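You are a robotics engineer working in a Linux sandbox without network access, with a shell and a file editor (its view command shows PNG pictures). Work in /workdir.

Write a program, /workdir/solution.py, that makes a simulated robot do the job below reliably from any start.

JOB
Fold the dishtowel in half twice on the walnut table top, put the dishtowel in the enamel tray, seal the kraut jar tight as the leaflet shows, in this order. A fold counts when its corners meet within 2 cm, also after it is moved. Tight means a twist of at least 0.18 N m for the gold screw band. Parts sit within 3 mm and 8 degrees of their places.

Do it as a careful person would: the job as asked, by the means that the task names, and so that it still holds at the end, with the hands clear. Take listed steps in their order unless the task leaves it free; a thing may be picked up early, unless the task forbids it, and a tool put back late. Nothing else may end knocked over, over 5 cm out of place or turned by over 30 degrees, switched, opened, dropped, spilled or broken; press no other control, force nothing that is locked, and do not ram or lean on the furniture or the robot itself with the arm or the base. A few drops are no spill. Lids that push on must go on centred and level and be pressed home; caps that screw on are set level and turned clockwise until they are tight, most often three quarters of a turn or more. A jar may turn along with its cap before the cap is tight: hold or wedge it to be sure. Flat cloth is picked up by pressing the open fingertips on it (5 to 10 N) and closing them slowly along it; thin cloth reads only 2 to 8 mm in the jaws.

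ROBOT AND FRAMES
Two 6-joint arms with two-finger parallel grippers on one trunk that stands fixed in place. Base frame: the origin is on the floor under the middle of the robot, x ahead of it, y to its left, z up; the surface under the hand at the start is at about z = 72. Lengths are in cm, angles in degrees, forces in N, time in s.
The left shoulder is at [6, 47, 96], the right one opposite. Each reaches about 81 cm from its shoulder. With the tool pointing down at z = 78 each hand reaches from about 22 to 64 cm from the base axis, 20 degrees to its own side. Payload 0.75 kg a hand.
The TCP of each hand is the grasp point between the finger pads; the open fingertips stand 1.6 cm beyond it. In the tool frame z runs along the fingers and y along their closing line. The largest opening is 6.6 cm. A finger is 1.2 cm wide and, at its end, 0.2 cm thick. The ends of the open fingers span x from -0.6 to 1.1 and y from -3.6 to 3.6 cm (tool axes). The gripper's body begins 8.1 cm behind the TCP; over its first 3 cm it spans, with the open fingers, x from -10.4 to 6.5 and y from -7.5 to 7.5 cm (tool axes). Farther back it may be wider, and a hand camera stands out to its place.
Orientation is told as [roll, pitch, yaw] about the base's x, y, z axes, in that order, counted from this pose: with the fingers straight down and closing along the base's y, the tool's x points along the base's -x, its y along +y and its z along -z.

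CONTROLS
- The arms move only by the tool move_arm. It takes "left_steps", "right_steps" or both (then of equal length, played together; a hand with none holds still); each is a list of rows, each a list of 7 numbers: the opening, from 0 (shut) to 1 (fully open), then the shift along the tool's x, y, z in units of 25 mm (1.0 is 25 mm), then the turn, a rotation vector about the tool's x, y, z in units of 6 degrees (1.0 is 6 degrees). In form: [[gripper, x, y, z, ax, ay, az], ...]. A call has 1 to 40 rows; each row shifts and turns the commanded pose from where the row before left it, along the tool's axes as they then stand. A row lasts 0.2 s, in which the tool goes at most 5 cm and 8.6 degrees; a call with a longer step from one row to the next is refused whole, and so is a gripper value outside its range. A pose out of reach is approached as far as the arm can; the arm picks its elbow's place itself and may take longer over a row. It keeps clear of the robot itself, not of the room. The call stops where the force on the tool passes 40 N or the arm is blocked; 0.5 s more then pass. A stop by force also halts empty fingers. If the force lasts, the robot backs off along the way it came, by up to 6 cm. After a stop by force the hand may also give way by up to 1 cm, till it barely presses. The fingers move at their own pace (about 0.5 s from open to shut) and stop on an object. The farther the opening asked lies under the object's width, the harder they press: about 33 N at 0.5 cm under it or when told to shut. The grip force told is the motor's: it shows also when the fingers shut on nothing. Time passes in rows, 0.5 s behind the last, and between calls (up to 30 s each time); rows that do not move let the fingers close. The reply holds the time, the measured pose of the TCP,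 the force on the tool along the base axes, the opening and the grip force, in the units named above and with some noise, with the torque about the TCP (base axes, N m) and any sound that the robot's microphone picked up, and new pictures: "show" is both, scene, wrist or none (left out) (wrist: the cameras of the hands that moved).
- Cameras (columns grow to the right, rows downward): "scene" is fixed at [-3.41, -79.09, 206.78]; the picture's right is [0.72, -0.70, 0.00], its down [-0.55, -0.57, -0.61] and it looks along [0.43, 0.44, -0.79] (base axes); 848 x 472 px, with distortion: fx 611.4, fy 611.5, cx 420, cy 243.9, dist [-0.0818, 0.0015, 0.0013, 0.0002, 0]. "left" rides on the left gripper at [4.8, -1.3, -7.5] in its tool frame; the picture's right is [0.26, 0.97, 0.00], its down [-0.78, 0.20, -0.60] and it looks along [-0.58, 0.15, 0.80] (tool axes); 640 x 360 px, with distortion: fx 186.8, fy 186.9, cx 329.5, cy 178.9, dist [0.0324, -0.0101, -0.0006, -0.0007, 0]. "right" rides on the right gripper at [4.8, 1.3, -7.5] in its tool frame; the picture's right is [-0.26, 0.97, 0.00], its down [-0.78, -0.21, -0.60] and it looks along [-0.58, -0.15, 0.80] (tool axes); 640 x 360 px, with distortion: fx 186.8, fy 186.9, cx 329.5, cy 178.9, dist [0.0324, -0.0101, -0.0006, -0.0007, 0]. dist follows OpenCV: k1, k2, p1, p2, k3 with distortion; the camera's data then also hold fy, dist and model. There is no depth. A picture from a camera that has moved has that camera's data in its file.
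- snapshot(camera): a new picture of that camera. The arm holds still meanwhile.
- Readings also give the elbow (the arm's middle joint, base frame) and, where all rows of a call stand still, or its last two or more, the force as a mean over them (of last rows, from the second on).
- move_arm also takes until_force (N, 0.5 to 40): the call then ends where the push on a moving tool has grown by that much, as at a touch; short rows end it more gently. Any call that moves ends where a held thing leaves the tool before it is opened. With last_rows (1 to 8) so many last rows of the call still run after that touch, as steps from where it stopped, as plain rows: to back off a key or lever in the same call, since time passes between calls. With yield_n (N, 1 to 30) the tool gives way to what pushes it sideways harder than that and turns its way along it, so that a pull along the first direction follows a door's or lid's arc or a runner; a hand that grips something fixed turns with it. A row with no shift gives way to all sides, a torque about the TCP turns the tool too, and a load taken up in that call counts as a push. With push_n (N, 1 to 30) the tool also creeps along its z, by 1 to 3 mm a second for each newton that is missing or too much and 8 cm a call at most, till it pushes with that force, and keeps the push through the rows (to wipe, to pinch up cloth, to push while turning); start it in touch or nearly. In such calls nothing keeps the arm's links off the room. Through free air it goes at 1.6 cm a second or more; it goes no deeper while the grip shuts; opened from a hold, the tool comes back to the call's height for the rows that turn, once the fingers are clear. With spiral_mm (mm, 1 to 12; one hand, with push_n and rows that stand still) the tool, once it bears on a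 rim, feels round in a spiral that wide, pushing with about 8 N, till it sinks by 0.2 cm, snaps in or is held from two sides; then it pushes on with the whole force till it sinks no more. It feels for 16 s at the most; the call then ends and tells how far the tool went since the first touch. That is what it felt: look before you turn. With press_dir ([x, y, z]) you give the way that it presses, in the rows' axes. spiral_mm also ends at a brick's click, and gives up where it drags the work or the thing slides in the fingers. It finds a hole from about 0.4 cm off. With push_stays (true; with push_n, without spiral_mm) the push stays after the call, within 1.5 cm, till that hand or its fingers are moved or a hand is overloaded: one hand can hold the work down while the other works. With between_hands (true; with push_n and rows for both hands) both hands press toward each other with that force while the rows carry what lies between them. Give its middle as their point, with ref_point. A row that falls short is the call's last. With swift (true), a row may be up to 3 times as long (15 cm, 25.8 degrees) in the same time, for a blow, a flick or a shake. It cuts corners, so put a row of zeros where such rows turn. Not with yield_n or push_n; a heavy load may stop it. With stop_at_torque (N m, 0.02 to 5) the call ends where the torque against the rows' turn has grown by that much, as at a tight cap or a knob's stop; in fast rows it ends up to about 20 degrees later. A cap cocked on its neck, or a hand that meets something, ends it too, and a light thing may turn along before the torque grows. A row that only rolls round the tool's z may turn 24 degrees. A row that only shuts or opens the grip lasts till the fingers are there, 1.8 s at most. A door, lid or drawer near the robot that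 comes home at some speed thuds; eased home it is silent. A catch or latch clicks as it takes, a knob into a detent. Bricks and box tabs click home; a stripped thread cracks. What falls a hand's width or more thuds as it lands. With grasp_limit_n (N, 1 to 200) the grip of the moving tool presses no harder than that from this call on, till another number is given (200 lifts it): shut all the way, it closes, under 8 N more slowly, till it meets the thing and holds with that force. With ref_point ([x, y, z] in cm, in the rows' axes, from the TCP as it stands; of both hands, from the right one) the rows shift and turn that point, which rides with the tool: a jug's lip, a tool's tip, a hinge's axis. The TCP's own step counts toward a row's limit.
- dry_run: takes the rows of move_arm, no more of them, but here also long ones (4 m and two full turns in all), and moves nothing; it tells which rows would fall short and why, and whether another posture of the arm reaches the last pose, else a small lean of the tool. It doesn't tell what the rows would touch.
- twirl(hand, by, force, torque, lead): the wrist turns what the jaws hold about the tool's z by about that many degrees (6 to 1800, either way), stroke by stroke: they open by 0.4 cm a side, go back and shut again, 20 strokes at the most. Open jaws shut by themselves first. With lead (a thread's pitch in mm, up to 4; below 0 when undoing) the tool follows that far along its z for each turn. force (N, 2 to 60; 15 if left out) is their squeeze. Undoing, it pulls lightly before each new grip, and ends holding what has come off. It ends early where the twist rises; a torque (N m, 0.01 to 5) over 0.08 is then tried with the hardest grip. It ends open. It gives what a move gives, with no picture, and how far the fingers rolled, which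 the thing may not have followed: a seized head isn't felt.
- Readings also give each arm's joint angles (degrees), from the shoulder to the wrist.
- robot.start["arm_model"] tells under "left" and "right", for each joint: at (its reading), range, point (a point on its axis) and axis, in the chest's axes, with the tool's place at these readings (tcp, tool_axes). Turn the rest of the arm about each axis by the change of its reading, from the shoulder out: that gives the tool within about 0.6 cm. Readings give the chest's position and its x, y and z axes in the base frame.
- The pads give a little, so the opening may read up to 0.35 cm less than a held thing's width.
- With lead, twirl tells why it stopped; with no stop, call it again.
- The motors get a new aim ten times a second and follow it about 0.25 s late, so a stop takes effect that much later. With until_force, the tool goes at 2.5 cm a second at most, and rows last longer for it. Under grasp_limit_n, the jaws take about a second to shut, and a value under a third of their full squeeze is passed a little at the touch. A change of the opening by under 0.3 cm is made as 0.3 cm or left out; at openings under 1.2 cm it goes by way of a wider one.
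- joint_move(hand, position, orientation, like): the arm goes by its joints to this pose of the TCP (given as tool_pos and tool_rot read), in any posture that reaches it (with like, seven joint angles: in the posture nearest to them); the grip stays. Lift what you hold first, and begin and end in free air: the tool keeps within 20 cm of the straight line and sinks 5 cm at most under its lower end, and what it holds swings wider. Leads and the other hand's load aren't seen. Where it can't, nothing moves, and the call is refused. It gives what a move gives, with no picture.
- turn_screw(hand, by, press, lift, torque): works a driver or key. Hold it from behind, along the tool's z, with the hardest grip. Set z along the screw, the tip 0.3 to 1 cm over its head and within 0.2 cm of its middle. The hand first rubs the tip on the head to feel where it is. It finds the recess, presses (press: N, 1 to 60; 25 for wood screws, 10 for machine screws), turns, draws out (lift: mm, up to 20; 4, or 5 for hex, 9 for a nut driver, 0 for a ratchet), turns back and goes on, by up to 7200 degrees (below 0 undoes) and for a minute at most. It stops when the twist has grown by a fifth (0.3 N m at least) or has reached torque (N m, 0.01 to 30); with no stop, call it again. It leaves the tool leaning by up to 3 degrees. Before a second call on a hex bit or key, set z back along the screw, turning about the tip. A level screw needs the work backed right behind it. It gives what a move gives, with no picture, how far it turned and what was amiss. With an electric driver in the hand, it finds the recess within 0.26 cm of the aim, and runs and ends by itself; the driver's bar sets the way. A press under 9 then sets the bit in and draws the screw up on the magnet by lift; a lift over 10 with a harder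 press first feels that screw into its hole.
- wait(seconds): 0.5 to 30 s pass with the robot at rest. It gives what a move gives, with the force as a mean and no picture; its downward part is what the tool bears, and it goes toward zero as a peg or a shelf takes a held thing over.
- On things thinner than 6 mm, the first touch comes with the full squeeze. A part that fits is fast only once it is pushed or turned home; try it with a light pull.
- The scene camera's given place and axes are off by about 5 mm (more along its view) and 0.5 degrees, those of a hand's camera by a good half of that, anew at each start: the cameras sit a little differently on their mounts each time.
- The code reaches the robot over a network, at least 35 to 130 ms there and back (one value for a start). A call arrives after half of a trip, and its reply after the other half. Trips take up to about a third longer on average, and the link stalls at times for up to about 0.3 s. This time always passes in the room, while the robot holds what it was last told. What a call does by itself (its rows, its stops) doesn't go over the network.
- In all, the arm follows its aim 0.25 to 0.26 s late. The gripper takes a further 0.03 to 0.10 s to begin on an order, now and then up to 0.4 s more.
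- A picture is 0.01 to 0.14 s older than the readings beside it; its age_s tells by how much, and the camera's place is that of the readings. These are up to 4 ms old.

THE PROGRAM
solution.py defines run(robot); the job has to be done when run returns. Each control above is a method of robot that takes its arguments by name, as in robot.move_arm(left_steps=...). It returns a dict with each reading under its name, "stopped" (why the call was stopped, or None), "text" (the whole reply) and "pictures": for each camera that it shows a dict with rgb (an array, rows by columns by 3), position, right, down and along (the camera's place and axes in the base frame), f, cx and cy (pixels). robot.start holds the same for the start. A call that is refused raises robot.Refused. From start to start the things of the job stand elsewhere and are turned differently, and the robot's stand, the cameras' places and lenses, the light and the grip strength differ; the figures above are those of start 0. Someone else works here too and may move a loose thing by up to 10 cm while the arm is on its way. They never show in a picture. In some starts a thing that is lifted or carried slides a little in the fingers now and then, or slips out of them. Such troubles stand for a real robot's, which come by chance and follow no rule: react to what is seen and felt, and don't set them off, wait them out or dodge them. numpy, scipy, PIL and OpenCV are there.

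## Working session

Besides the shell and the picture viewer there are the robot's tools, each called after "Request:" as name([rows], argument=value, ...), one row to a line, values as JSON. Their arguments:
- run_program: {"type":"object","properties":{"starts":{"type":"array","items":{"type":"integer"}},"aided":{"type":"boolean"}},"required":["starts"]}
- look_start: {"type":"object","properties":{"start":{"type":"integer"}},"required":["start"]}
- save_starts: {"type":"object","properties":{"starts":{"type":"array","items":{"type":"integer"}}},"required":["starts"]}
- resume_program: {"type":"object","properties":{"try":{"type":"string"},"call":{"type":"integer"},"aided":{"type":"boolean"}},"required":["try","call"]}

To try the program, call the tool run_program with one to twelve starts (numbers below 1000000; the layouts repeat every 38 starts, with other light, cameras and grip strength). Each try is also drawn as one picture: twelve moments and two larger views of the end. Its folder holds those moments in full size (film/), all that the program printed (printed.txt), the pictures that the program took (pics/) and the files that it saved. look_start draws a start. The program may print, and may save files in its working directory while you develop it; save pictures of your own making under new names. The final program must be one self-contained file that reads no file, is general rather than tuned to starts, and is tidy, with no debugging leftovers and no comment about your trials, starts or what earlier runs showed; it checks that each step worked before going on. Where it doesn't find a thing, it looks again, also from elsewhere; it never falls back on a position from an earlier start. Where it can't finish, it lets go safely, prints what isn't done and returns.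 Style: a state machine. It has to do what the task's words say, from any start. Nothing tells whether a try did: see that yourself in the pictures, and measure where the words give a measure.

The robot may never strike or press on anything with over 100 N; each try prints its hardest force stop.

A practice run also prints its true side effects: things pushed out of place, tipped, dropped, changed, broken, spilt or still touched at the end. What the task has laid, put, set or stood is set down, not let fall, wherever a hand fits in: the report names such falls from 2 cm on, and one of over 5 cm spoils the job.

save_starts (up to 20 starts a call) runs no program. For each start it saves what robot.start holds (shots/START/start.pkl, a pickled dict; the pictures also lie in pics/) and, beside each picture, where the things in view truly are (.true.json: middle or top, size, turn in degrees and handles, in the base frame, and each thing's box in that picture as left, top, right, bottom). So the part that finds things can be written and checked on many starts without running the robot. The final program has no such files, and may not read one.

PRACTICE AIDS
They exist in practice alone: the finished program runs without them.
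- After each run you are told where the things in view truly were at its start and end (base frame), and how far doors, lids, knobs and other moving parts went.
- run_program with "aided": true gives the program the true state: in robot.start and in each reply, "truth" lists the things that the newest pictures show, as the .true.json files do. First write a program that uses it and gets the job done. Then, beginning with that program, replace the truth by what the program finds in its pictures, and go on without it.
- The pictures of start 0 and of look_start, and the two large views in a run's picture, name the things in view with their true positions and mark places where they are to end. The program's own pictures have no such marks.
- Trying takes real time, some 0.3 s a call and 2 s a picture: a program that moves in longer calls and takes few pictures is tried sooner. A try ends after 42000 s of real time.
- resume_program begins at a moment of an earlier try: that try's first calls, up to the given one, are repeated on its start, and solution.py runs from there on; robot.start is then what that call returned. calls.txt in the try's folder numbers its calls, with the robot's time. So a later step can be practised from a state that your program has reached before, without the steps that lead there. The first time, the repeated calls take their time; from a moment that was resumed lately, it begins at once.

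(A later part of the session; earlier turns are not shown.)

```bash
cd /workdir && cat src/h_towel.py | head -330
```

```text
# ---------------------------------------------------------------- the towel

LENGTH, WIDTH = 40.2, 29.8      # of the open towel
BREADTH = 14.5                  # of the strip that the first fold makes
PINCH = 5.0                     # from the ends of the first crease to the hands that hold it
TUCK = 5.3                      # how much cloth they gather there
DEPTH = 2.4                     # how far a finger reaches under an edge
INSET = 3.9                     # from the corners to where the strip's end is held
OVERHANG = 2.9                  # of those corners beyond the fingers
HEM = WIDTH / 2 - 4             # from the open towel's middle line to where it is pulled by
SCOOP = 2.8                     # how far a finger reaches under the second crease
TRAIL = 33.5                    # from the hand that drags the strip to its other end
PERK = 10                       # how far the left hand tips the first crease up while it hangs
SLIDE_ROLL, LAND_ROLL, SCOOP_ROLL, CLASP_ROLL = 46, 35, 42, 56      # how far the right hand is rolled over

# The way of the finger under the strip: distance from the open edge, depth under the end, and swing of the hand.
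ROUND_THE_CORNER = ((12.1, 2.2, 5), (11.7, 2, 30), (11.1, 1.8, 55), (10.3, 1.8, 75), (9.3, 1.8, 87))
# The way of the hand that leaves the packet in the tray: place along the packet, height, roll and opening.
OUT_OF_THE_TRAY = ((-0.8, 1.8, 12, 1.5), (-0.8, 1.8, 12, 3.5), (-2.1, 3.5, 25, 3.5), (-3.8, 5, 25, 3.5), (-3.8, 9, 10, JAWS))


def level(v):
    return np.asarray(v, float) * (1, 1, 0)


def above(point, height):
    return at_height(point, TABLE + height)


def tip_way(point, heading, roll=0.0, tilt=0.0, opening=0.0):
    """The pose, and the opening, at which the lower fingertip is at a point."""
    axes = tool_axes(heading, 0, roll) @ turn(-Y * tilt)
    tip = axes @ (0, -np.sign(roll) * opening / 2, FINGER) - UP * max(0.6 * axes[2, 0], -1.1 * axes[2, 0])
    return point - tip, axes, opening


def lower_tip(arm):
    """Where the lower fingertip of a hand is that is rolled over to its left."""
    position, axes = arm.pose
    return position + axes @ (0, -arm.width / 2, FINGER)


def eased(arm, way):
    """A pose turned about its fingertips as little as brings it within reach."""
    tip = way[0] + FINGER * way[1][:, 2]
    for lean in range(0, 31, 3):
        axes = turn(np.cross(unit(level(tip - arm.shoulder)), UP) * lean) @ way[1]
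        if arm.stretch(tip - FINGER * axes[:, 2], axes) > 3.2:
            break
    return tip - FINGER * axes[:, 2], axes, *way[2:]


def pressing(way, force):
    return *way, -UP * force


def edge_points(views, start, end, reach, height, count=30):
    """Points of the towel's outline near a stretch that has the towel on its left."""
    steps = np.arange(-reach - 0.6, reach + 0.6, 0.1)
    points = np.linspace(above(start, height), above(end, height), count)[:, None] + steps[:, None] * unit(np.cross(end - start, UP))
    towel, seen = from_above(views, points, "towel")
    signs = (2 * towel - 1) * (seen > 0.02)
    last = np.clip(np.cumsum(signs, 1).argmax(1), 5, len(steps) - 7)
    around = np.take_along_axis(signs, last[:, None] + np.arange(-5, 7), 1)
    return level(points[np.arange(len(points)), last][(around[:, :6].mean(1) > 0.4) & (around[:, 6:].mean(1) < -0.4)])


def towel_edge(views, start, end, reach=3.0, height=0.2, count=30):
    """Point and direction of the straight line that most of those points lie on."""
    points = edge_points(views, start, end, reach, height, count)
    if len(points) < 7:
        raise Trouble("an edge of the towel is not where it should be")
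    a, b = points[np.array(np.triu_indices(len(points), 3))]
    misses = np.abs(np.sum((points - a[:, None]) * unit(np.cross(b - a, UP))[:, None], -1))
    points = points[misses[np.minimum(misses, 0.4).sum(1).argmin()] < 0.4]
    along = np.linalg.svd(points - points.mean(0))[2][0]
    return points.mean(0), unit(along) * np.sign(along @ (end - start))


def crossing(first, second):
    return first[0] + first[1] * np.cross(second[0] - first[0], second[1])[2] / np.cross(first[1], second[1])[2]


class Patch:
    """A rectangle on the table. Its length runs along its heading; the towel's open edge is on its left."""

    def __init__(self, middle, heading, length, breadth):
        self.middle, self.heading, self.length, self.breadth = level(middle), heading, length, breadth
        self.along, self.across = toward(heading), toward(heading + 90)

    def at(self, along, across=0.0):
        return self.middle + along * self.along + across * self.across

    def corners(self):
        return [self.at(a * self.length / 2, b * self.breadth / 2) for a, b in ((-1, -1), (1, -1), (1, 1), (-1, 1))]

    def points(self):
        spread = grid((-0.5, -0.5), (0.51, 0.51), 1 / 12, 0).reshape(-1, 3) * (self.length, self.breadth, 0)
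        return above(self.middle, 0.7) + spread @ turn(UP * self.heading).T

    def sides(self, trim=0.08):
        corners = self.corners()
        return [(a + trim * (b - a), b + trim * (a - b)) for a, b in zip(corners, np.roll(corners, -1, 0))]

    def fitted(self, views, heights):
        """The rectangle nearest to the towel's outline, whose sides lie at these heights."""
        edges = [towel_edge(views, *side, 3, height) for side, height in zip(self.sides(), heights)]
        a, b, c, d = (crossing(edges[k - 1], edges[k]) for k in range(4))
        along = unit(b - a + c - d)
        return Patch((a + b + c + d) / 4, bearing(along), norm(b - a + c - d) / 2, np.cross(along, d - a + c - b)[2] / 2)

    def placed(self, views):
        """The same rectangle, shifted and turned onto the towel's outline."""
        patch, sides = self, [edge_points(views, *side, 3, 0.2) for side in self.sides()]
        points, side = np.vstack(sides), np.repeat(range(4), [len(side) for side in sides])
        lengthwise, sign = side % 2 == 0, np.array([-1, 1, 1, -1])[side]
        for scale in (3, 2, 1, 0.6, 0.4, 0.4):
            along, across = (points - patch.middle) @ patch.along, (points - patch.middle) @ patch.across
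            misses = np.where(lengthwise, across - sign * self.breadth / 2, along - sign * self.length / 2)
            rows = np.c_[~lengthwise, lengthwise, lengthwise * np.radians(along)]
            weighted = rows.T / (1 + (misses / scale) ** 2)
            change = np.linalg.solve(weighted @ rows + 0.01 * np.eye(3), weighted @ misses)
            patch = Patch(patch.at(*change[:2]), patch.heading + change[2], self.length, self.breadth)
        if np.bincount(side[np.abs(misses) < 0.8], minlength=4).min() < 5:
            raise Trouble("the towel is not where it was")
        return patch


class Folder:
    """Folds the towel twice and lays it in the tray.

    Both hands pinch up the towel's middle line and lay the doubled sheet down as a strip. The right
    hand slides a finger round to the strip's end and turns that end over onto the other. It then
    takes the packet by the second crease and draws it over the tray's rim.
    """

    def __init__(self, handler):
        self.handler, self.rig, self.scene = handler, handler.rig, handler.scene
        self.left, self.right = self.rig.arms
        self.patch = None                           # the towel, strip or packet, as it lies
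        self.near = self.strip = self.laid = None   # where the towel, the strip and the packet are to lie
        self.tipped = {}                            # the tilts of the hands on the first crease
        self.inset = INSET

    def clearance(self, patch, overhang=1.5):
        """How far a patch is from the nearest thing, or from hanging over the table's edge."""
        points = patch.points()
        self.scene.forget_hand()
        return min(self.scene.gaps(points).min(), points[:, 0].min() - self.scene.near_edge + overhang)

    def fits(self, arm, way):
        return arm.stretch(*way[:2]) > 3 and self.scene.room(way[:2], way[2]) >= 0 and arm.reaches(*way[:2])

    def rolled_way(self, point, heading, roll, opening=0.0):
        """As tip_way for the right hand, with as much of the roll as its reach and the tray allow."""
        ways = [tip_way(point, heading, roll * share, 0, opening) for share in np.linspace(1, 0.05, 20)]
        body = hand_points(round(opening, 1))[0]
        body = body[body[:, 2] < -1]
        for way in ways:
            if self.right.stretch(*way[:2]) > 4.2 and self.scene.boxes["tray"].distance(body @ way[1].T + way[0]).min() > 0.4:
                return way
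        return eased(self.right, ways[-1])

    def least_tilt(self, arm, point, heading, opening):
        """How far a hand has to be tipped, for reach and room, with both fingertips at a point; or None."""
        for tilt in (*range(0, 44, 3), -4, -8):
            way = tip_way(above(point, 0.3), heading, 0, tilt, opening)
            if arm.stretch(*way[:2]) > 3.6 and self.fits(arm, way):
                return tilt
        return None

    def look_down(self, arm, spot, distance=24, steep=10, heading=None):
        return self.handler.look_at(arm, above(spot, 0), distance, steep, bearing(spot - arm.shoulder) if heading is None else heading)

    def find(self, views):
        middle, axes, contrast = find_rectangle(views, "towel", (WIDTH, LENGTH), TABLE, ((14, -50), (82, 45)))
        if contrast < 0.5:
            raise Trouble("the towel is not to be seen lying open")
        self.patch = Patch(middle, bearing(axes[:, 1]), LENGTH, WIDTH).placed(views).placed(views)

    def leans_on(self, body, views):
        """Whether the towel is drawn back from a body that stands within its outline, so that it rests against it."""
        towel, points = self.patch, grid(body.middle - 3.5, body.middle + 3.5, 0.25, TABLE + 0.1).reshape(-1, 3)
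        within = np.abs((points - towel.middle) @ np.c_[towel.along, towel.across]) < (LENGTH / 2 - 0.8, WIDTH / 2 - 0.8)
        points, bare = points[within.all(1) & (body.distance(points) > 0.5)], 0
        for view in views * bool(len(points)):
            likeness, seen = from_above([view], points, "towel")
            hidden = body.hides(points, view.eye) | body.moved(UP * 0.4).hides(points, view.eye)
            bare += np.count_nonzero((likeness < 0.15) & (seen > 0.02) & ~hidden)
        return bare > 15

    # Planning the folds

    def holds(self, patch, offset=0.0):
        """For each hand its point on a line along the patch, and its heading."""
        return {arm: (patch.at(side * (LENGTH / 2 - PINCH), offset), patch.heading - 90 - 90 * side)
                for arm, side in ((self.left, 1), (self.right, -1))}

    def tilts(self, patch, offset=0.0, opening=TUCK):
        """How each hand has to be tipped to stand on a line along the patch; or None."""
        self.scene.forget_hand()
        tilts = {arm: self.least_tilt(arm, *hold, opening) for arm, hold in self.holds(patch, offset).items()}
        return None if None in tilts.values() else tilts

    def pinch_place(self):
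        """Where the towel is best pulled to, for both hands to stand upright on its middle line; or None."""
        start, options = self.patch, []
        for back, aside in itertools.product(range(0, 15, 2), range(-6, 7, 2)):
            goal, way = (Patch(start.middle + share * np.array([-back, aside, 0]), start.heading, LENGTH, WIDTH) for share in (1, 0.5))
            if abs(aside) <= back and (not back or (self.clearance(goal, 3) > 0.3 and self.clearance(way, 3) > 0)):
                if (tilts := self.tilts(goal)) and (not back or (self.tilts(start, HEM, 3) and self.tilts(goal, HEM, 3))):
                    options.append((max(map(abs, tilts.values())) + 3 * bool(back) + 0.2 * (back + abs(aside)), goal))
                    if options[0][0] == 0:
                        break
        return min(options, key=lambda option: option[0], default=(0, None))[1]

    def landing_roll(self, end, heading):
        """How far the right hand can roll over where it lays one end of the strip on the other."""
        ways = {roll: tip_way(above(end - DEPTH * toward(heading), 1.0), heading - 90, -roll) for roll in range(LAND_ROLL, -50, -3)}
        return next((roll for roll, way in ways.items() if self.right.stretch(*way[:2]) > 4.2), -60)

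    def second_place(self, strip):
        """Cost and place for the strip's left end during the second fold: near the right hand, off the tray."""
        options = []
        for drag in range(2, 26, 2):
            end = strip.at(LENGTH / 2 - drag)
            gap = self.scene.boxes["tray"].distance(Patch(end - 20 * strip.along, strip.heading, 1, BREADTH).points()).min()
            if gap < 1:
                break
            options.append((LAND_ROLL - self.landing_roll(end, strip.heading) + 6 * (gap < 6) + 0.1 * drag, end))
        return min(options, key=lambda option: option[0], default=(99, None))

    def strip_place(self, towel):
        """Where the first fold is best laid; or None."""
        options = []
        for x, y, heading in itertools.product(np.arange(31, 50, 1.5), np.arange(-7, 7.1, 1), (82, 90, 98)):
            strip = Patch((x, towel.middle[1] + y, 0), heading, LENGTH + 1.4, BREADTH + 1)
            if (gap := self.clearance(strip)) > 0.4:
                cost = 8 * max(2.5 - gap, 0) + 0.4 * abs(x - 35.5) + 0.5 * abs(y) + 0.2 * abs(heading - 90)
                options.append((cost + self.second_place(strip)[0], Patch(strip.middle, heading, LENGTH, BREADTH)))
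        for _, strip in sorted(options, key=lambda option: option[0]):
            ends = [tip_way(above(strip.at(1.8 - LENGTH / 2, BREADTH / 2 - inset), 0.4), strip.heading - 90, 33, 0, opening)
                    for inset, opening in ((INSET, 0), (INSET, JAWS), (BREADTH - 5, JAWS))]
            if all(self.fits(self.right, way) for way in ends):
                return strip
        return None

    def plan(self):
        """Choose the places for the first fold. Returns whether there is room for it."""
        self.near = self.pinch_place()
        self.strip = self.near and self.strip_place(self.near)
        if self.strip: log('plan', (self.near.middle - self.patch.middle)[:2], list(self.tilts(self.near).values()), self.strip.middle[:2], self.strip.heading, round(self.clearance(self.strip), 1), round(self.second_place(self.strip)[0])) #DEV
        return bool(self.strip)

    # The first fold

    def stroke(self, arm, goal, offset):
        """Poses over and on the towel at which a hand begins and ends a slide, with the least tilt."""
        side, options = np.sign(arm.shoulder[1]), []
        self.scene.forget_hand()
        for inset, swung in itertools.product((PINCH, PINCH + 4), (90, 45)):
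            stands = [(patch.at(side * (LENGTH / 2 - inset), offset), patch.heading - 90 - swung * side) for patch in (self.patch, goal)]
            if None not in (tilts := [self.least_tilt(arm, *stand, 3) for stand in stands]):
                options.append((max(tilts), [eased(arm, tip_way(above(point, height), heading, 0, tilt, 3))
                                             for (point, heading), tilt in zip(stands, tilts) for height in (7, 0.3)]))
        if not options:
            raise Trouble("there is no room for a hand on the towel")
        return min(options, key=lambda option: option[0])[1]

    def slide(self, goal, offset):
        """Press both hands on a line along the towel, and slide them as the towel would go to another place."""
        ways = {arm: self.stroke(arm, goal, offset) for arm in self.rig.arms}
        for arm in ways:
            self.handler.travel(arm, ways[arm][0][:2], 3)
        self.rig.move({arm: [first, pressing(first, 6), pressing(last, 6), last, over] for arm, (_, first, over, last) in ways.items()},
                      speed=6, free=False)

    def draw_near(self):
        """Pull the towel by its near hem to where it is to be pinched."""
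        if norm(self.near.middle - self.patch.middle) > 1:
            self.slide(self.near, HEM)
            self.patch = self.near

    def smooth(self):
        """Pull the towel's two halves apart, so that a ridge along its middle opens."""
        for side in (-1, 1):
            with contextlib.suppress(Trouble):
                self.slide(Patch(self.patch.at(0, 4.5 * side), self.patch.heading, LENGTH, WIDTH), 6.5 * side)
            note(self, 'raised') #DEV

    def pinch_way(self, arm, height, opening=TUCK):
        """A hand over the line to be pinched, which is a little askew, since the doubled sheet shears as it hangs."""
        point, heading = self.holds(self.patch, 0.12 if arm is self.left else 0.48)[arm]
        point = point + POP.get(arm.name, 0) * self.patch.across #DEV
        return eased(arm, tip_way(above(point, height), heading, 0, self.tipped[arm], opening))

    def hover(self):
        """Bring both hands over the towel's middle line, and look where it is exactly."""
        self.tipped = self.tilts(self.patch)
        views = [self.handler.travel(arm, self.pinch_way(arm, 14)[:2], TUCK, look=True) for arm in self.rig.arms]
        self.patch = self.patch.placed(views)
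        self.tipped = self.tilts(self.patch) or self.tipped
        note(self, 'flat') #DEV

    def to_edge(self, views, side):
        """How far each hand is from an edge of the towel that is expected on a stretch."""
        point, along = towel_edge(views, *side, count=70)
        return np.array([np.cross(along, arm.pose[0] + FINGER * arm.pose[1][:, 2] - point)[2] for arm in self.rig.arms])

    def pinch(self):
        """Pinch up the towel's middle line near both its ends."""
        rig, way, empty = self.rig, self.pinch_way, self.rig.arms
        rig.move({arm: [way(arm, 6), way(arm, 3)] for arm in empty}, still=1)
        rig.settle(empty, 0.2, 2)
        for force in (13, 18, 22):
            rig.move({arm: [way(arm, 0.2), pressing(way(arm, 0.2), force)] for arm in empty}, speed=5, free=False, still=1, may_stop=True)
            rig.grip(empty, *np.linspace(TUCK, 0, 5)[1:], 0, grasp_limit_n=200)
            if rig.stopped:
                rig.grip(empty, 0, 0)
            rig.move({arm: [way(arm, 0.2, 0), way(arm, 1.4, 0)] for arm in empty}, speed=6, free=False, still=1, may_stop=True)
            if not (empty := [arm for arm in rig.arms if arm.width < 0.1]):
                break
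            rig.grip(empty, TUCK, TUCK)
        else:
            raise Trouble("the towel does not come up in the fingers")
        POP.clear(); moved(self) #DEV
        self.check_pinch([rig.look(arm) for arm in rig.arms])
```

```bash
cd /workdir && cat src/h_towel.py | tail -n +331; cat src/c_rig.py
```

```text
    def check_pinch(self, views):
        """Both hems must have come in alike, and the ridge must run on beyond each hand."""
        hems = Patch(self.patch.middle, self.patch.heading, LENGTH, WIDTH - TUCK).sides(0.02)[::2]
        far, near = (WIDTH / 2 - self.to_edge(views, hem) for hem in hems)
        log('hems near', near, 'far', far) #DEV
        if np.any(near + far > 6.1) or np.any(np.abs(near - far) > 1.5):
            raise Trouble("the fingers have gathered the towel unevenly")
        for view, (point, heading) in zip(views, self.holds(self.patch).values()):
            beyond = above(point, 1.5) - grid((2.5, -1.5), (4.1, 1.6), 0.25, 0) @ turn(UP * heading).T
            towel, seen = from_above([view], beyond, "towel")
            log('ridge', round(np.mean(towel[seen > 0.02] > 0.25), 2)) #DEV
            if np.mean(towel[seen > 0.02] > 0.25) < 0.48:
                raise Trouble("an end of the towel has turned up")

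    def crease_ways(self, middle, heading, height, roll=0.0):
        """For both hands the pose that holds the first crease taut over a line.

        In the air the left hand tips the crease's end up: drooping, it would tuck the lower corner under.
        """
        line, ways = Patch(middle, heading, 0, 0), {}
        for arm, (point, facing) in self.holds(line).items():
            perk = PERK * (arm is self.left and height > 5)
            point = above(point + (0.35 + 0.035 * perk) * unit(point - line.middle), height)
            ways[arm] = eased(arm, tip_way(point, facing, roll * np.sign(arm.shoulder[1]), self.tipped[arm] - perk))
        return ways

    def move_both(self, stages, **options):
        self.rig.move({arm: [stage[arm] for stage in stages] for arm in self.rig.arms}, free=False, **options)
        if min(arm.width for arm in self.rig.arms) < 0.1:
            raise Trouble("the towel has slipped out")

    def lay_strip(self):
        """Lift the pinched line till the sheet hangs doubled, and lay the sheet down away from the robot."""
        tip = self.right.goal[0] + FINGER * self.right.goal[1][:, 2]
        start = Patch(tip + (LENGTH / 2 - PINCH) * self.patch.along, self.patch.heading, 0, 0)
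        strip, hang = self.strip, WIDTH / 2 - 2
        way, turning = strip.at(0, BREADTH / 2 + 3.6) - start.middle, strip.heading - start.heading
        self.move_both([self.crease_ways(start.middle, start.heading, height) for height in (4, hang / 2, hang + 2)], speed=9)
        self.move_both([self.crease_ways(start.middle + way * share, start.heading + turning * share, hang + height, -10 * share)
                        for share, height in ((0.2, 4), (0.7, 4), (1, 2))], speed=10, still=3)
        laying = (-3.6, hang + 1.2, -10), (-0.6, hang - 1.8, -10), (3.4, hang - 4.5, 0), (11.3, 3, 0), (13.3, 0.8, 0)
        self.move_both([self.crease_ways(strip.at(0, BREADTH / 2 - inset), strip.heading, height, roll) for inset, height, roll in laying],
                       speed=8)
        self.patch = strip
        note(self, 'laid') #DEV
        breadths = self.to_edge([self.rig.look(arm) for arm in self.rig.arms], strip.sides()[2])
        log('breadths', breadths) #DEV
        if np.abs(breadths - 13).max() > 2.5:
            raise Trouble("the doubled towel does not lie straight")

    # The second fold

    def under_way(self, inset, depth, swung, opening=JAWS, height=0.4):
        """The right hand with a finger under the strip, this far from its open edge and from its right end."""
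        point = self.patch.at(depth - LENGTH / 2, BREADTH / 2 - inset)
        return self.rolled_way(above(point, height), self.patch.heading - swung, SLIDE_ROLL, opening)

    def corner_inset(self):
        """How far the strip's corner is to the side of the lower fingertip."""
        view, offsets = self.rig.look(self.right), grid((-6, 0), (6, 10), 0.1, 0)
        towel, seen = from_above([view], above(lower_tip(self.right), 1.5) + offsets @ turn(UP * self.patch.heading).T, "towel")
        cloth = offsets[ndimage.binary_opening((towel > 0.5) & (seen > 0.02), iterations=3)]
        if len(cloth) < 400:
            raise Trouble("the strip's end is not at the fingers")
        log('corner', cloth[np.argmax(cloth @ (-0.8, 1, 0))][:2]) #DEV
        return cloth[np.argmax(cloth @ (-0.8, 1, 0)), 1]

    def get_under(self):
        """Open the right hand on the first crease so that one finger stays under it."""
        self.rig.move({self.right: [self.under_way(13.3, PINCH - 0.35, 0, 0)]}, speed=8, free=False)
        self.rig.move({self.right: [self.under_way(13.3, PINCH - 0.35, 0)]}, speed=3, free=False, still=2, may_stop=True)
        log('roll', round(angle(self.right.goal[1][:, 2], -UP))) #DEV

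    def get_under_again(self):
        self.handler.travel(self.right, self.under_way(17, PINCH, 0, height=3)[:2], JAWS)
        self.rig.move({self.right: [self.under_way(inset, PINCH, 0, height=0.3) for inset in (17, 13)]}, speed=4, free=False, may_stop=True)

    def take_end(self):
        """Work the finger that is under the crease round to the strip's end, and grip there."""
        rig, left, right, inset = self.rig, self.left, self.right, INSET
        rig.move({right: [self.under_way(*ROUND_THE_CORNER[0])]}, speed=5, free=False)
        rig.move({right: [self.under_way(*step) for step in ROUND_THE_CORNER[1:]]}, speed=7, free=False)
        rig.move({right: [self.under_way(inset + 1, 1.8, 90), self.under_way(inset, DEPTH, 90)]}, speed=5, free=False)
        while (seen := self.corner_inset()) > OVERHANG + 0.7 and inset > 0:
            inset -= seen - OVERHANG
            rig.move({right: [self.under_way(inset, DEPTH, 90)]}, speed=4, free=False, still=1)
        corner = lower_tip(right) + self.patch.across * (seen - 0.2)
        note(self, 'slid') #DEV
        rig.move({right: [self.under_way(inset, DEPTH, 90, JAWS * share) for share in (0.66, 0.33, 0)]},
                 speed=3, free=False, still=3, may_stop=True)
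        if rig.stopped:
            rig.grip([right], 0, 0)
        if right.width < 0.15:
            raise Trouble("the strip's end is not in the fingers")
        self.inset = (corner - lower_tip(right)) @ self.patch.across
        rig.grip([left], 1.5, 3)
        rig.move({left: [raised(left.goal, 1.5), eased(left, raised(left.goal, 4)), eased(left, (*raised(left.goal, 8), JAWS))]}, speed=10)
        note(self, 'gripped') #DEV

    def left_end(self, end):
        """The corner at the strip's left end, as the left hand's camera finds it near a point."""
        along, across = self.patch.along, self.patch.across
        corner = end + across * BREADTH / 2
        for distance, steep in ((22, 30), (28, 15)):
            views = [self.look_down(self.left, end - 2 * along + 3 * across, distance, steep, -70)]
            with contextlib.suppress(Trouble):
                return crossing(towel_edge(views, corner - 1.5 * along, corner - 13 * along, 4),
                                towel_edge(views, corner - 12 * across, corner - 1.5 * across, 5))
        raise Trouble("the strip's left end is not to be seen")

    def turn_over(self):
        """Drag the strip toward the right hand, then lay the held end on the other."""
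        rig, arm, strip = self.rig, self.right, self.patch
        start, end = level(arm.goal[0] + FINGER * arm.goal[1][:, 2]), self.second_place(strip)[1]
        far = start + strip.along * ((end - start) @ strip.along - TRAIL)
        rig.move({arm: [tip_way(above(point, height), strip.heading - 90, roll) for point, height, roll
                        in ((start + 2 * strip.along, 6, 30), ((start + far) / 2 + 2 * strip.along, 12, 28), (far, 15, 25))]}, speed=10)
        corner = self.left_end(end)
        note(self, 'dragged'); true_left(self, corner, strip.heading) #DEV
        self.handler.park(self.left)
        target = corner - (DEPTH - 0.2) * strip.along - (self.inset + 0.4) * strip.across
        heading = bearing(target - far)
        along, flap = toward(heading), LENGTH / 2 - DEPTH - 1
        log('landing', target, heading, self.landing_roll(target + DEPTH * along, heading)) #DEV

        def way(share):
            point = above(target - along * flap * (1 - share), 1.0 + (flap - 0.6) * (1 - share ** 1.2) ** (1 / 1.2))
            return self.rolled_way(point, heading - 90, -min(LAND_ROLL, 75 * share))

        upright = tip_way(above(target - along * (flap + 7), flap + 0.8), heading - 90, 15)
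        rig.move({arm: [upright] + [way(share) for share in (0, 0.15, 0.3, 0.45)]}, speed=9)
        note(self, 'swung') #DEV
        rig.move({arm: [way(share) for share in (0.6, 0.75, 0.87, 0.95, 1)]}, speed=7, free=False, still=1, may_stop=True)
        note(self, 'landed', rig.look(arm)) #DEV
        if arm.width < 0.1:
            raise Trouble("the strip's end has slipped out")
        leaving = (0, 1, 1, 1.2), (0, 1, 1, 2.5), (DEPTH + 0.7, 1.2, 1, 2.5), (DEPTH + 1, 7, 0.5, JAWS)
        rig.move({arm: [self.rolled_way(above(target + along * out, height), heading - 90, -LAND_ROLL * share, opening)
                        for out, height, share, opening in leaving]}, speed=5, free=False)
        self.patch = Patch(corner - 10 * along - toward(heading + 90) * BREADTH / 2, heading, LENGTH / 2, BREADTH)

    def find_packet(self, floor=0.0):
        """Measure the packet, near where it should be."""
        packet, views = self.patch, []
        for distance, spin in ((22, 0), (28, 45)):
            views.append(self.look_down(self.right, packet.at(-3, 2), distance, 10, bearing(packet.middle - self.right.shoulder) + spin))
            note(self, 'packet') #DEV
            if spin:
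                area = packet.middle - 30, packet.middle + 30
                middle, axes, _ = find_rectangle(views, "towel", (LENGTH / 2, BREADTH), TABLE + 0.6, area)
                packet = Patch(middle, packet.heading + wrap(bearing(axes[:, 0]) - packet.heading, 180), LENGTH / 2, BREADTH)
            with contextlib.suppress(Trouble):
                self.patch = packet.fitted(views, np.add((1, 0.3, 0.3, 1.2), floor))
                note(self, 'fitted') #DEV
                return self.patch
        raise Trouble("the folded towel is not to be seen")

    # Into the tray

    def scoop_way(self, packet, depth, height=0.3, opening=6.0, roll=SCOOP_ROLL):
        """The right hand with a finger this far under the second crease."""
        return self.rolled_way(above(packet.at(depth - packet.length / 2), height), packet.heading - 90, roll, opening)

    def shove_tilt(self, packet):
        return self.least_tilt(self.right, packet.at(-2), packet.heading - 90, 5.0)

    def tray_way(self, along, height, roll, opening=0.0, skew=0.0):
        """The right hand on the line of the packet's place in the tray, counted from where it lays the crease."""
        point = self.laid.at(SCOOP - self.laid.length / 2 + along)
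        return self.rolled_way(above(point, height), self.laid.heading + skew - 90, roll, opening)

    def plan_entry(self):
        """A place beside the tray from which the packet can be drawn in, and its place in the tray."""
        tray, packet, options = self.scene.boxes["tray"], self.patch, []
        side, trail = bearing(tray.axes[:, 1] * np.sign(tray.axes[1, 1])), packet.length / 2 - SCOOP
        self.scene.forget_hand()
        for (swung, aside), skew in itertools.product(((0, 0), (0, 1.5), (0, 3), (70, 0), (80, 0), (90, 0)), range(0, 51, 10)):
            middle = tray.middle + aside * toward(side + 90) + 2 * bool(swung) * toward(side + swung)
            laid = Patch(middle, side + swung, packet.length, BREADTH)
            heading = laid.heading + skew * np.sign(90 - laid.heading)
            for away in range(26, 38):
                stage = Patch(laid.at(away - trail) + trail * toward(heading), heading, packet.length, packet.breadth)
                start = tip_way(above(stage.at(-2.8 - stage.length / 2), 0.3), heading - 90, SCOOP_ROLL - 6, 0, 6.0)
                if (gap := self.clearance(stage, 2)) > 0.5 and self.scene.room(start[:2], 6.0) >= 0:
                    cost = norm(stage.middle - packet.middle) + 0.2 * abs(heading - packet.heading) + 0.6 * skew
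                    options.append((cost + 3 * max(3 - gap, 0) + (aside - 1.5) ** 2 / 2, stage, laid))
                    break
        for least_roll, (_, stage, laid) in itertools.product((33, 0), sorted(options, key=lambda option: option[0])):
            way = self.scoop_way(stage, SCOOP)
            if angle(way[1][:, 1], -UP) > 90 + least_roll and self.fits(self.right, way) and self.shove_tilt(stage) in range(-8, 30):
                return stage, laid
        raise Trouble("there is no room for the packet beside the tray")

    def shove(self, goal):
        """Press on the packet and slide it to another place."""
        rig, arm, packet = self.rig, self.right, self.patch
        tilt = max(self.shove_tilt(patch) or 0 for patch in (packet, goal))
        first, last = ([eased(arm, tip_way(above(patch.at(-2), height), patch.heading - 90, 0, tilt, 5.0)) for height in (7, 0.5)]
                       for patch in (packet, goal))
        log('shove', (goal.middle - packet.middle)[:2].round(), round(goal.heading - packet.heading), tilt) #DEV
        self.handler.travel(arm, first[0][:2], 5.0)
        rig.move({arm: [first[1], pressing(first[1], 7), pressing(last[1], 7), last[1], last[0]]}, speed=6, free=False)
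        self.patch = goal

    def bring_beside_tray(self):
        stage, self.laid = self.plan_entry()
        for _ in range(3):
            if norm(stage.middle - self.patch.middle) + 0.2 * abs(stage.heading - self.patch.heading) < 2:
                break
            self.shove(stage)
            self.find_packet()

    def scoop(self):
        rig, arm, packet = self.rig, self.right, self.patch
        self.handler.travel(arm, self.scoop_way(packet, -1.8, 3)[:2], 6.0)
        rig.move({arm: [self.scoop_way(packet, -1.8)]}, speed=4, still=1)
        rig.settle([arm], 0.1, 3)
        rig.move({arm: [self.scoop_way(packet, SCOOP - 0.8)]}, speed=4, free=False, still=1, may_stop=True)
        clasping = [self.scoop_way(packet, SCOOP - min(opening / 3, 0.8), 1.7, opening, CLASP_ROLL) for opening in (4.8, 3.6, 2.4, 1.2, 0)]
        rig.move({arm: clasping}, speed=2, free=False, still=3, may_stop=True)
        if rig.stopped:
            rig.grip([arm], 0, 0)
        note(self, 'taken', rig.look(arm)) #DEV
        if arm.width < 0.2:
            raise Trouble("the packet is not in the fingers")

    def drag_in(self):
        """Draw the packet by its crease over the tray's rim until its corners are down, and let go."""
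        rig, arm, packet, laid = self.rig, self.right, self.patch, self.laid
        away, skew = (packet.at(-packet.length / 2) - laid.at(-laid.length / 2)) @ laid.along, packet.heading - laid.heading
        log('tray', round(laid.heading), round(away), round(skew), round(angle(arm.goal[1][:, 2], -UP))) #DEV
        rig.move({arm: [self.scoop_way(packet, SCOOP, 3, 0)]
                  + [self.tray_way(along, 6, 35, 0, skew * np.exp((along - away) / 10)) for along in np.linspace(away - 2, 8.4, 4)]},
                 speed=6, free=False)
        note(self, 'hanging') #DEV
        rig.move({arm: [self.tray_way(*step) for step in ((0, 4.5, 30), (-3, 4.2, 25))]}, speed=6, free=False)
        note(self, 'over') #DEV
        rig.move({arm: [self.tray_way(*step) for step in ((-1.5, 3, 18), (-0.8, 1.8, 12))]}, speed=5, free=False, still=1)
        self.patch = laid
        rig.move({arm: [self.tray_way(*step) for step in OUT_OF_THE_TRAY]}, speed=6, free=False)

    def in_tray(self):
        tray = self.scene.boxes["tray"]
        return bool(np.all(np.abs((self.patch.points() - tray.middle) @ tray.axes)[:, :2] < tray.half[:2] + 2.5))


# ---------------------------------------------------------------- moving

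class Rig:
    """The robot, moved in true poses."""

    def __init__(self, robot):
        self.robot = robot
        self.left, self.right = self.arms = [Arm(name, robot.start) for name in ("left", "right")]
        self.stopped, self.snaps = None, 0

    def call(self, control, **arguments):
        reply = getattr(self.robot, control)(**arguments)
        self.snaps += any(sound in str(reply.get("heard")) for sound in ("snap", "click"))
        if "left_tool_pos" in reply:
            for arm in self.arms:
                arm.read(reply)
        return reply

    def look(self, arm):
        return View(self.call("snapshot", camera=arm.name)["pictures"][arm.name], arm)

    def move(self, plans, speed=14.0, free=True, still=0, may_stop=False, **options):
        """Lead each arm in plans through its list of poses, all in step. Returns the reply.

        A pose may carry two more items: the opening to arrive with, and the force to push with.
        With free set the hands are taken to touch nothing, so that their lag tells of friction.
        """
        tracks = {arm: ([], [], []) for arm in plans}
        for stage in zip(*plans.values()):
            stage = [(way[:2], arm.opening if len(way) < 3 or way[2] is None else way[2], way[3] if len(way) > 3 else 0 * UP)
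                     for arm, way in zip(plans, stage)]
            count = int(np.ceil(max(max(norm(pose[0] - arm.goal[0]) / (0.2 * speed), norm(push - arm.push) / 4,
                                        arm.turn_to(pose) / min(6.5, 0.5 * speed + 1), 1)
                                    for arm, (pose, _, push) in zip(plans, stage))))
            for arm, (pose, opening, push) in zip(plans, stage):
                poses, openings, pushes = tracks[arm]
                poses.extend(arm.path(pose, count))
                openings.extend(np.linspace(arm.opening, opening, count + 1)[1:])
                pushes.extend(np.linspace(arm.push, push, count + 1)[1:])
                arm.opening, arm.push = opening, push
        before = {arm: arm.q for arm in plans}
        rows = {arm: arm.rows(*track) for arm, track in tracks.items()}
        total = max(map(len, rows.values())) + still
        for arm, listed in rows.items():
            listed.extend([[listed[-1][0]] + [0] * 6] * (total - len(listed)))
            if free and still:
                listed.append(arm.resting_row())
        total += bool(free and still)
        show = options.pop("show", None)
        for part in np.array_split(np.arange(total), -(-total // 40)):
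            if show and part[-1] == total - 1:
                options["show"] = show
            reply = self.play({arm: [listed[i] for i in part] for arm, listed in rows.items()}, **options)
            if self.stopped:
                break
        if free and not self.stopped:
            for arm in plans:
                arm.learn_friction(before[arm])
        if self.stopped and not may_stop:
            raise Trouble("a move was cut short: " + self.stopped)
        return reply

    def move_and_look(self, plans, **options):
        pictures = self.move(plans, still=1, show="wrist", **options)["pictures"]
        return [View(pictures[arm.name], arm) for arm in plans]

    def play(self, rows, **options):
        """Play ready-made rows for some arms."""
        reply = self.call("move_arm", **{arm.name + "_steps": listed for arm, listed in rows.items()}, **options)
        self.stopped = reply["stopped"] or next((key for key in reply if "out of reach" in key), None)
        if self.stopped:
            for arm in rows:
                arm.forget_command()
        return reply

    def grip(self, arms, *openings, **options):
        """Take the fingers through these openings while the hands stay as they are."""
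        for arm in arms:
            arm.opening = openings[-1]
        return self.play({arm: [[float(opening / JAWS)] + [0] * 6 for opening in openings] for arm in arms}, **options)

    def roll(self, arm, degrees, pace=20, **options):
        return self.play({arm: arm.rolling_rows(degrees, pace)}, **options)

    def settle(self, arms, within=0.05, tries=6):
        """Correct the hands until they are at their goals. Returns the largest error left."""
        for attempt in range(tries + 1):
            errors = [arm.error() for arm in arms]
            off = [arm for arm, error in zip(arms, errors) if error > within]
            if not off or attempt == tries:
                return max(errors)
            self.move({arm: [arm.goal] for arm in off}, still=1)


CALIBRATION_POSES = [       # of the left hand: x, y, z, heading, tilt, roll
    (33, 16, 98, -25, 15, 0), (38, 15, 91, -40, 15, 10), (46, 16, 89, -50, 5, -10), (48, 20, 90, -10, 5, -14),
    (42, 22, 95, 0, 25, 0), (32, 24, 91, 15, 10, 14), (29, 34, 97, 5, 28, 0), (32, 42, 90, -15, 5, -14),
    (38, 48, 96, -30, 25, 8), (48, 46, 90, -65, 8, 14), (52, 38, 92, -40, 15, -8), (46, 36, 102, -5, 25, 0),
    (44, 32, 90, 35, 5, 0), (38, 28, 100, -20, 5, 0),
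]


def survey(rig):
    """Take both hand cameras round the table and return their views."""
    views = []
    for x, y, z, heading, tilt, roll in CALIBRATION_POSES:
        views += rig.move_and_look({arm: [(np.array([x, side * y, z]), tool_axes(side * heading, tilt, side * roll), JAWS)]
                                    for arm, side in ((rig.left, 1), (rig.right, -1))})
    return views
```

```bash
cd /workdir && cat dev/fa.py && OMP_NUM_THREADS=1 python3 dev/fa.py 046 047 048 049 050 051 2>&1 | tail -80; ls runs | tail -50 | tr '\n' ' '
```

```text
import sys,glob,re,numpy as np
for run in sys.argv[1:]:
  for d in sorted(glob.glob('/workdir/runs/%s_start*'%run),key=lambda d:int(d.split('start')[1].split('_')[0])):
    try: T=open(d+'/log.txt').read()
    except Exception: continue
    def g(tag,k=0):
        m=[x for x in re.findall(r'\] '+tag+r' (.*)',T) if tag not in('packet','gripped','laid') or 'c0' in x]; return m[k] if m else None
    def cs(s): return np.array(re.findall(r'\(([-+\d.]+),([-+\d.]+)',s),float)
    if not g('packet') or not g('gripped') or not g('laid') or 'c0' not in g('packet') or 'c0' not in g('packet',-1): continue
    la,gr,dr,ld,pk=[cs(g(t)) for t in('laid','gripped','dragged','landed','packet')]; fin=cs(g('packet',-1))
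    if min(map(len,(la,gr,pk,fin)))<4: continue
    cor=re.findall(r'[-\d.]+',g('corner',-1)); le=g('left corner err').split()
    mx=lambda k: re.search(r'max ([\d.]+)',g('packet',k))[1]
    print(run,d.split('start')[1].ljust(3),'laid L',(la[0]-la[1]).round(1),'R',(la[3]-la[2]).round(1),'grip R',(gr[3]-gr[2]).round(1),'cor',cor,'lerr',le[:2],'| pk L',(pk[0]-pk[1]).round(1),'R',(pk[3]-pk[2]).round(1),'flap',((pk[3]+pk[2])/2).round(1),mx(0),'| end',((fin[3]+fin[2])/2).round(1),mx(-1))
047 24  laid L [1.3 0.1] R [1.2 0.2] grip R [1.2 0.2] cor ['-1.7', '4.9'] lerr ['-0.49', '0.58'] | pk L [1.4 0.2] R [-0.4  0.1] flap [ 0.5 -0.2] 1.5 | end [0.2 0.2] 1.4
047 30  laid L [ 1.5 -0.1] R [1.1 0.3] grip R [0.7 0.3] cor ['-1.6', '4.8'] lerr ['-0.11', '-0.04'] | pk L [ 1.6 -0. ] R [-0.2  0.1] flap [0.2 0. ] 1.6 | end [-0.4  0.1] 1.2
047 32  laid L [ 1.4 -0.1] R [1.1 0.4] grip R [0.8 0.6] cor ['-1.4', '4.4'] lerr ['0.34', '0.15'] | pk L [ 1.4 -0.2] R [-0.2  0.3] flap [0.7 0. ] 1.7 | end [0.3 0.1] 1.5
047 49  laid L [1.5 0.5] R [1.1 0.5] grip R [0.6 0.4] cor ['-1.6', '4.5'] lerr ['-0.23', '0.15'] | pk L [1.6 0.4] R [-0.2  0.2] flap [-0.2  0.6] 1.6 | end [-0.4  0.8] 1.1
047 51  laid L [1.5 0.1] R [1.3 0.3] grip R [0.7 0.4] cor ['-1.4', '4.1'] lerr ['-0.04', '-0.15'] | pk L [1.6 0. ] R [-0.4  0.4] flap [0.4 0.1] 1.5 | end [-0.2  0.2] 1.3
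047 68  laid L [ 1.5 -0.2] R [1.1 0.4] grip R [0.4 0.3] cor ['-1.2', '3.'] lerr ['-0.45', '0.1'] | pk L [1.2 0.2] R [-0.4  0.7] flap [ 0.2 -0.2] 1.6 | end [-0.1 -0.2] 1.1
047 69  laid L [1.6 0.8] R [1.  0.6] grip R [0.6 0.1] cor ['-1.', '4.8'] lerr ['0.03', '0.81'] | pk L [1.6 0.8] R [-0.4  0.4] flap [0.4 0.3] 1.7 | end [-0.4  0.6] 1.3
047 70  laid L [ 1.8 -0.5] R [1.5 1.3] grip R [0.8 0.7] cor ['-0.6', '3.2'] lerr ['0.36', '-0.18'] | pk L [ 1.8 -0.6] R [-0.6  0.4] flap [ 0.1 -0.6] 1.9 | end [ 0.1 -0.6] 1.9
047 89  laid L [1.4 0.2] R [1.  0.5] grip R [0.4 0.3] cor ['-1.1', '2.6'] lerr ['-0.29', '-0.02'] | pk L [1.2 0.4] R [-0.3  0.3] flap [-0.  -0.2] 1.3 | end [-0.3 -0.2] 1.2
047 107 laid L [1.7 0.2] R [1.1 0.6] grip R [0.6 0.2] cor ['-0.9', '3.'] lerr ['-0.04', '0.47'] | pk L [1.8 0. ] R [-0.5  0.4] flap [ 0.6 -0.4] 1.9 | end [ 0.  -0.2] 1.5
051 11  laid L [1.4 0.3] R [1.1 0.4] grip R [0.5 0.3] cor ['-1.2', '3.'] lerr ['-0.36', '0.12'] | pk L [1.4 0.2] R [-0.4  0.2] flap [-0.2  0.3] 1.4 | end [-1.2  1.8] 2.5
051 12  laid L [1.6 0.2] R [0.9 0.5] grip R [0.3 0.3] cor ['-0.2', '3.2'] lerr ['-0.19', '0.32'] | pk L [1.6 0.2] R [-0.1  0.3] flap [ 0.  -0.8] 1.8 | end [ 0.2 -0.8] 1.2
051 24  laid L [1.4 0.1] R [1.1 0.2] grip R [0.9 0.1] cor ['-1.2', '3.2'] lerr ['-0.53', '0.76'] | pk L [1.4 0. ] R [-0.5  0.3] flap [-0.2 -0.2] 1.4 | end [-0.  -0.2] 1.6
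051 30  laid L [ 1.5 -0.3] R [1.3 0.5] grip R [0.8 0.3] cor ['-0.5', '3.3'] lerr ['-0.28', '-0.05'] | pk L [1.6 0. ] R [-0.6  0.4] flap [-0.5 -0.7] 2.3 | end [-0.4 -1.1] 1.8
051 32  laid L [ 1.8 -0.4] R [1.5 1.3] grip R [0.6 0.5] cor ['-0.', '3.'] lerr ['0.52', '-0.1'] | pk L [ 1.8 -0.2] R [-0.5  0.7] flap [ 0.8 -1.4] 3.0 | end [ 0.7 -1.6] 2.9
051 36  laid L [ 1.5 -0.2] R [1.  0.3] grip R [0.6 0.3] cor ['-1.1', '3.2'] lerr ['-0.12', '-0.66'] | pk L [ 1.4 -0.4] R [-0.4  0.4] flap [ 0.2 -0.7] 1.6 | end [ 0.  -0.4] 1.6
051 49  laid L [1.6 0.2] R [1.  0.5] grip R [0.8 0.4] cor ['-1.2', '3.2'] lerr ['-0.3', '0.06'] | pk L [1.6 0.2] R [-0.2  0.5] flap [0.  0.4] 1.5 | end [-0.3  0.4] 1.1
051 69  laid L [1.8 0.4] R [1.1 0.7] grip R [0.6 0.3] cor ['-0.6', '3.1'] lerr ['0.04', '0.66'] | pk L [1.8 0.4] R [-0.3  0.2] flap [0.2 0.1] 1.7 | end [-0.  -0.1] 1.6
051 70  laid L [ 1.9 -0.5] R [1.5 1. ] grip R [0.8 0.5] cor ['-0.7', '2.9'] lerr ['0.51', '-0.32'] | pk L [ 2.  -0.4] R [-0.9  0.7] flap [ 1.  -0.6] 2.6 | end [ 0.4 -0.4] 1.9
051 71  laid L [1.2 0.1] R [1.1 0.3] grip R [0.5 0.2] cor ['-0.8', '2.9'] lerr ['-0.43', '-0.04'] | pk L [1.2 0. ] R [-0.3  0.1] flap [ 0.4 -0.6] 1.6 | end [ 0.4 -0.8] 1.3
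051 107 laid L [1.7 0.2] R [1.3 1.1] grip R [0.6 0.4] cor ['-0.7', '3.1'] lerr ['0.19', '0.52'] | pk L [ 1.8 -0. ] R [-0.7  0.4] flap [ 0.4 -0.1] 1.8 | end [0. 0.] 1.8
045_start14 045_start20 045_start22 045_start29 045_start3 045_start34 045_start4 045_start5 045_start6 045_start8 045_start9 046_start23 046_start24 046_start25 046_start27 046_start28 046_start30 046_start32 046_start35 046_start36 046_start49 046_start51 046_start69 047_start107 047_start24 047_start3 047_start30 047_start32 047_start49 047_start5 047_start51 047_start68 047_start69 047_start70 047_start89 048_start32 049_start32 050_start32 051_start107 051_start11 051_start12 051_start24 051_start30 051_start32 051_start36 051_start49 051_start51 051_start69 051_start70 051_start71 
```

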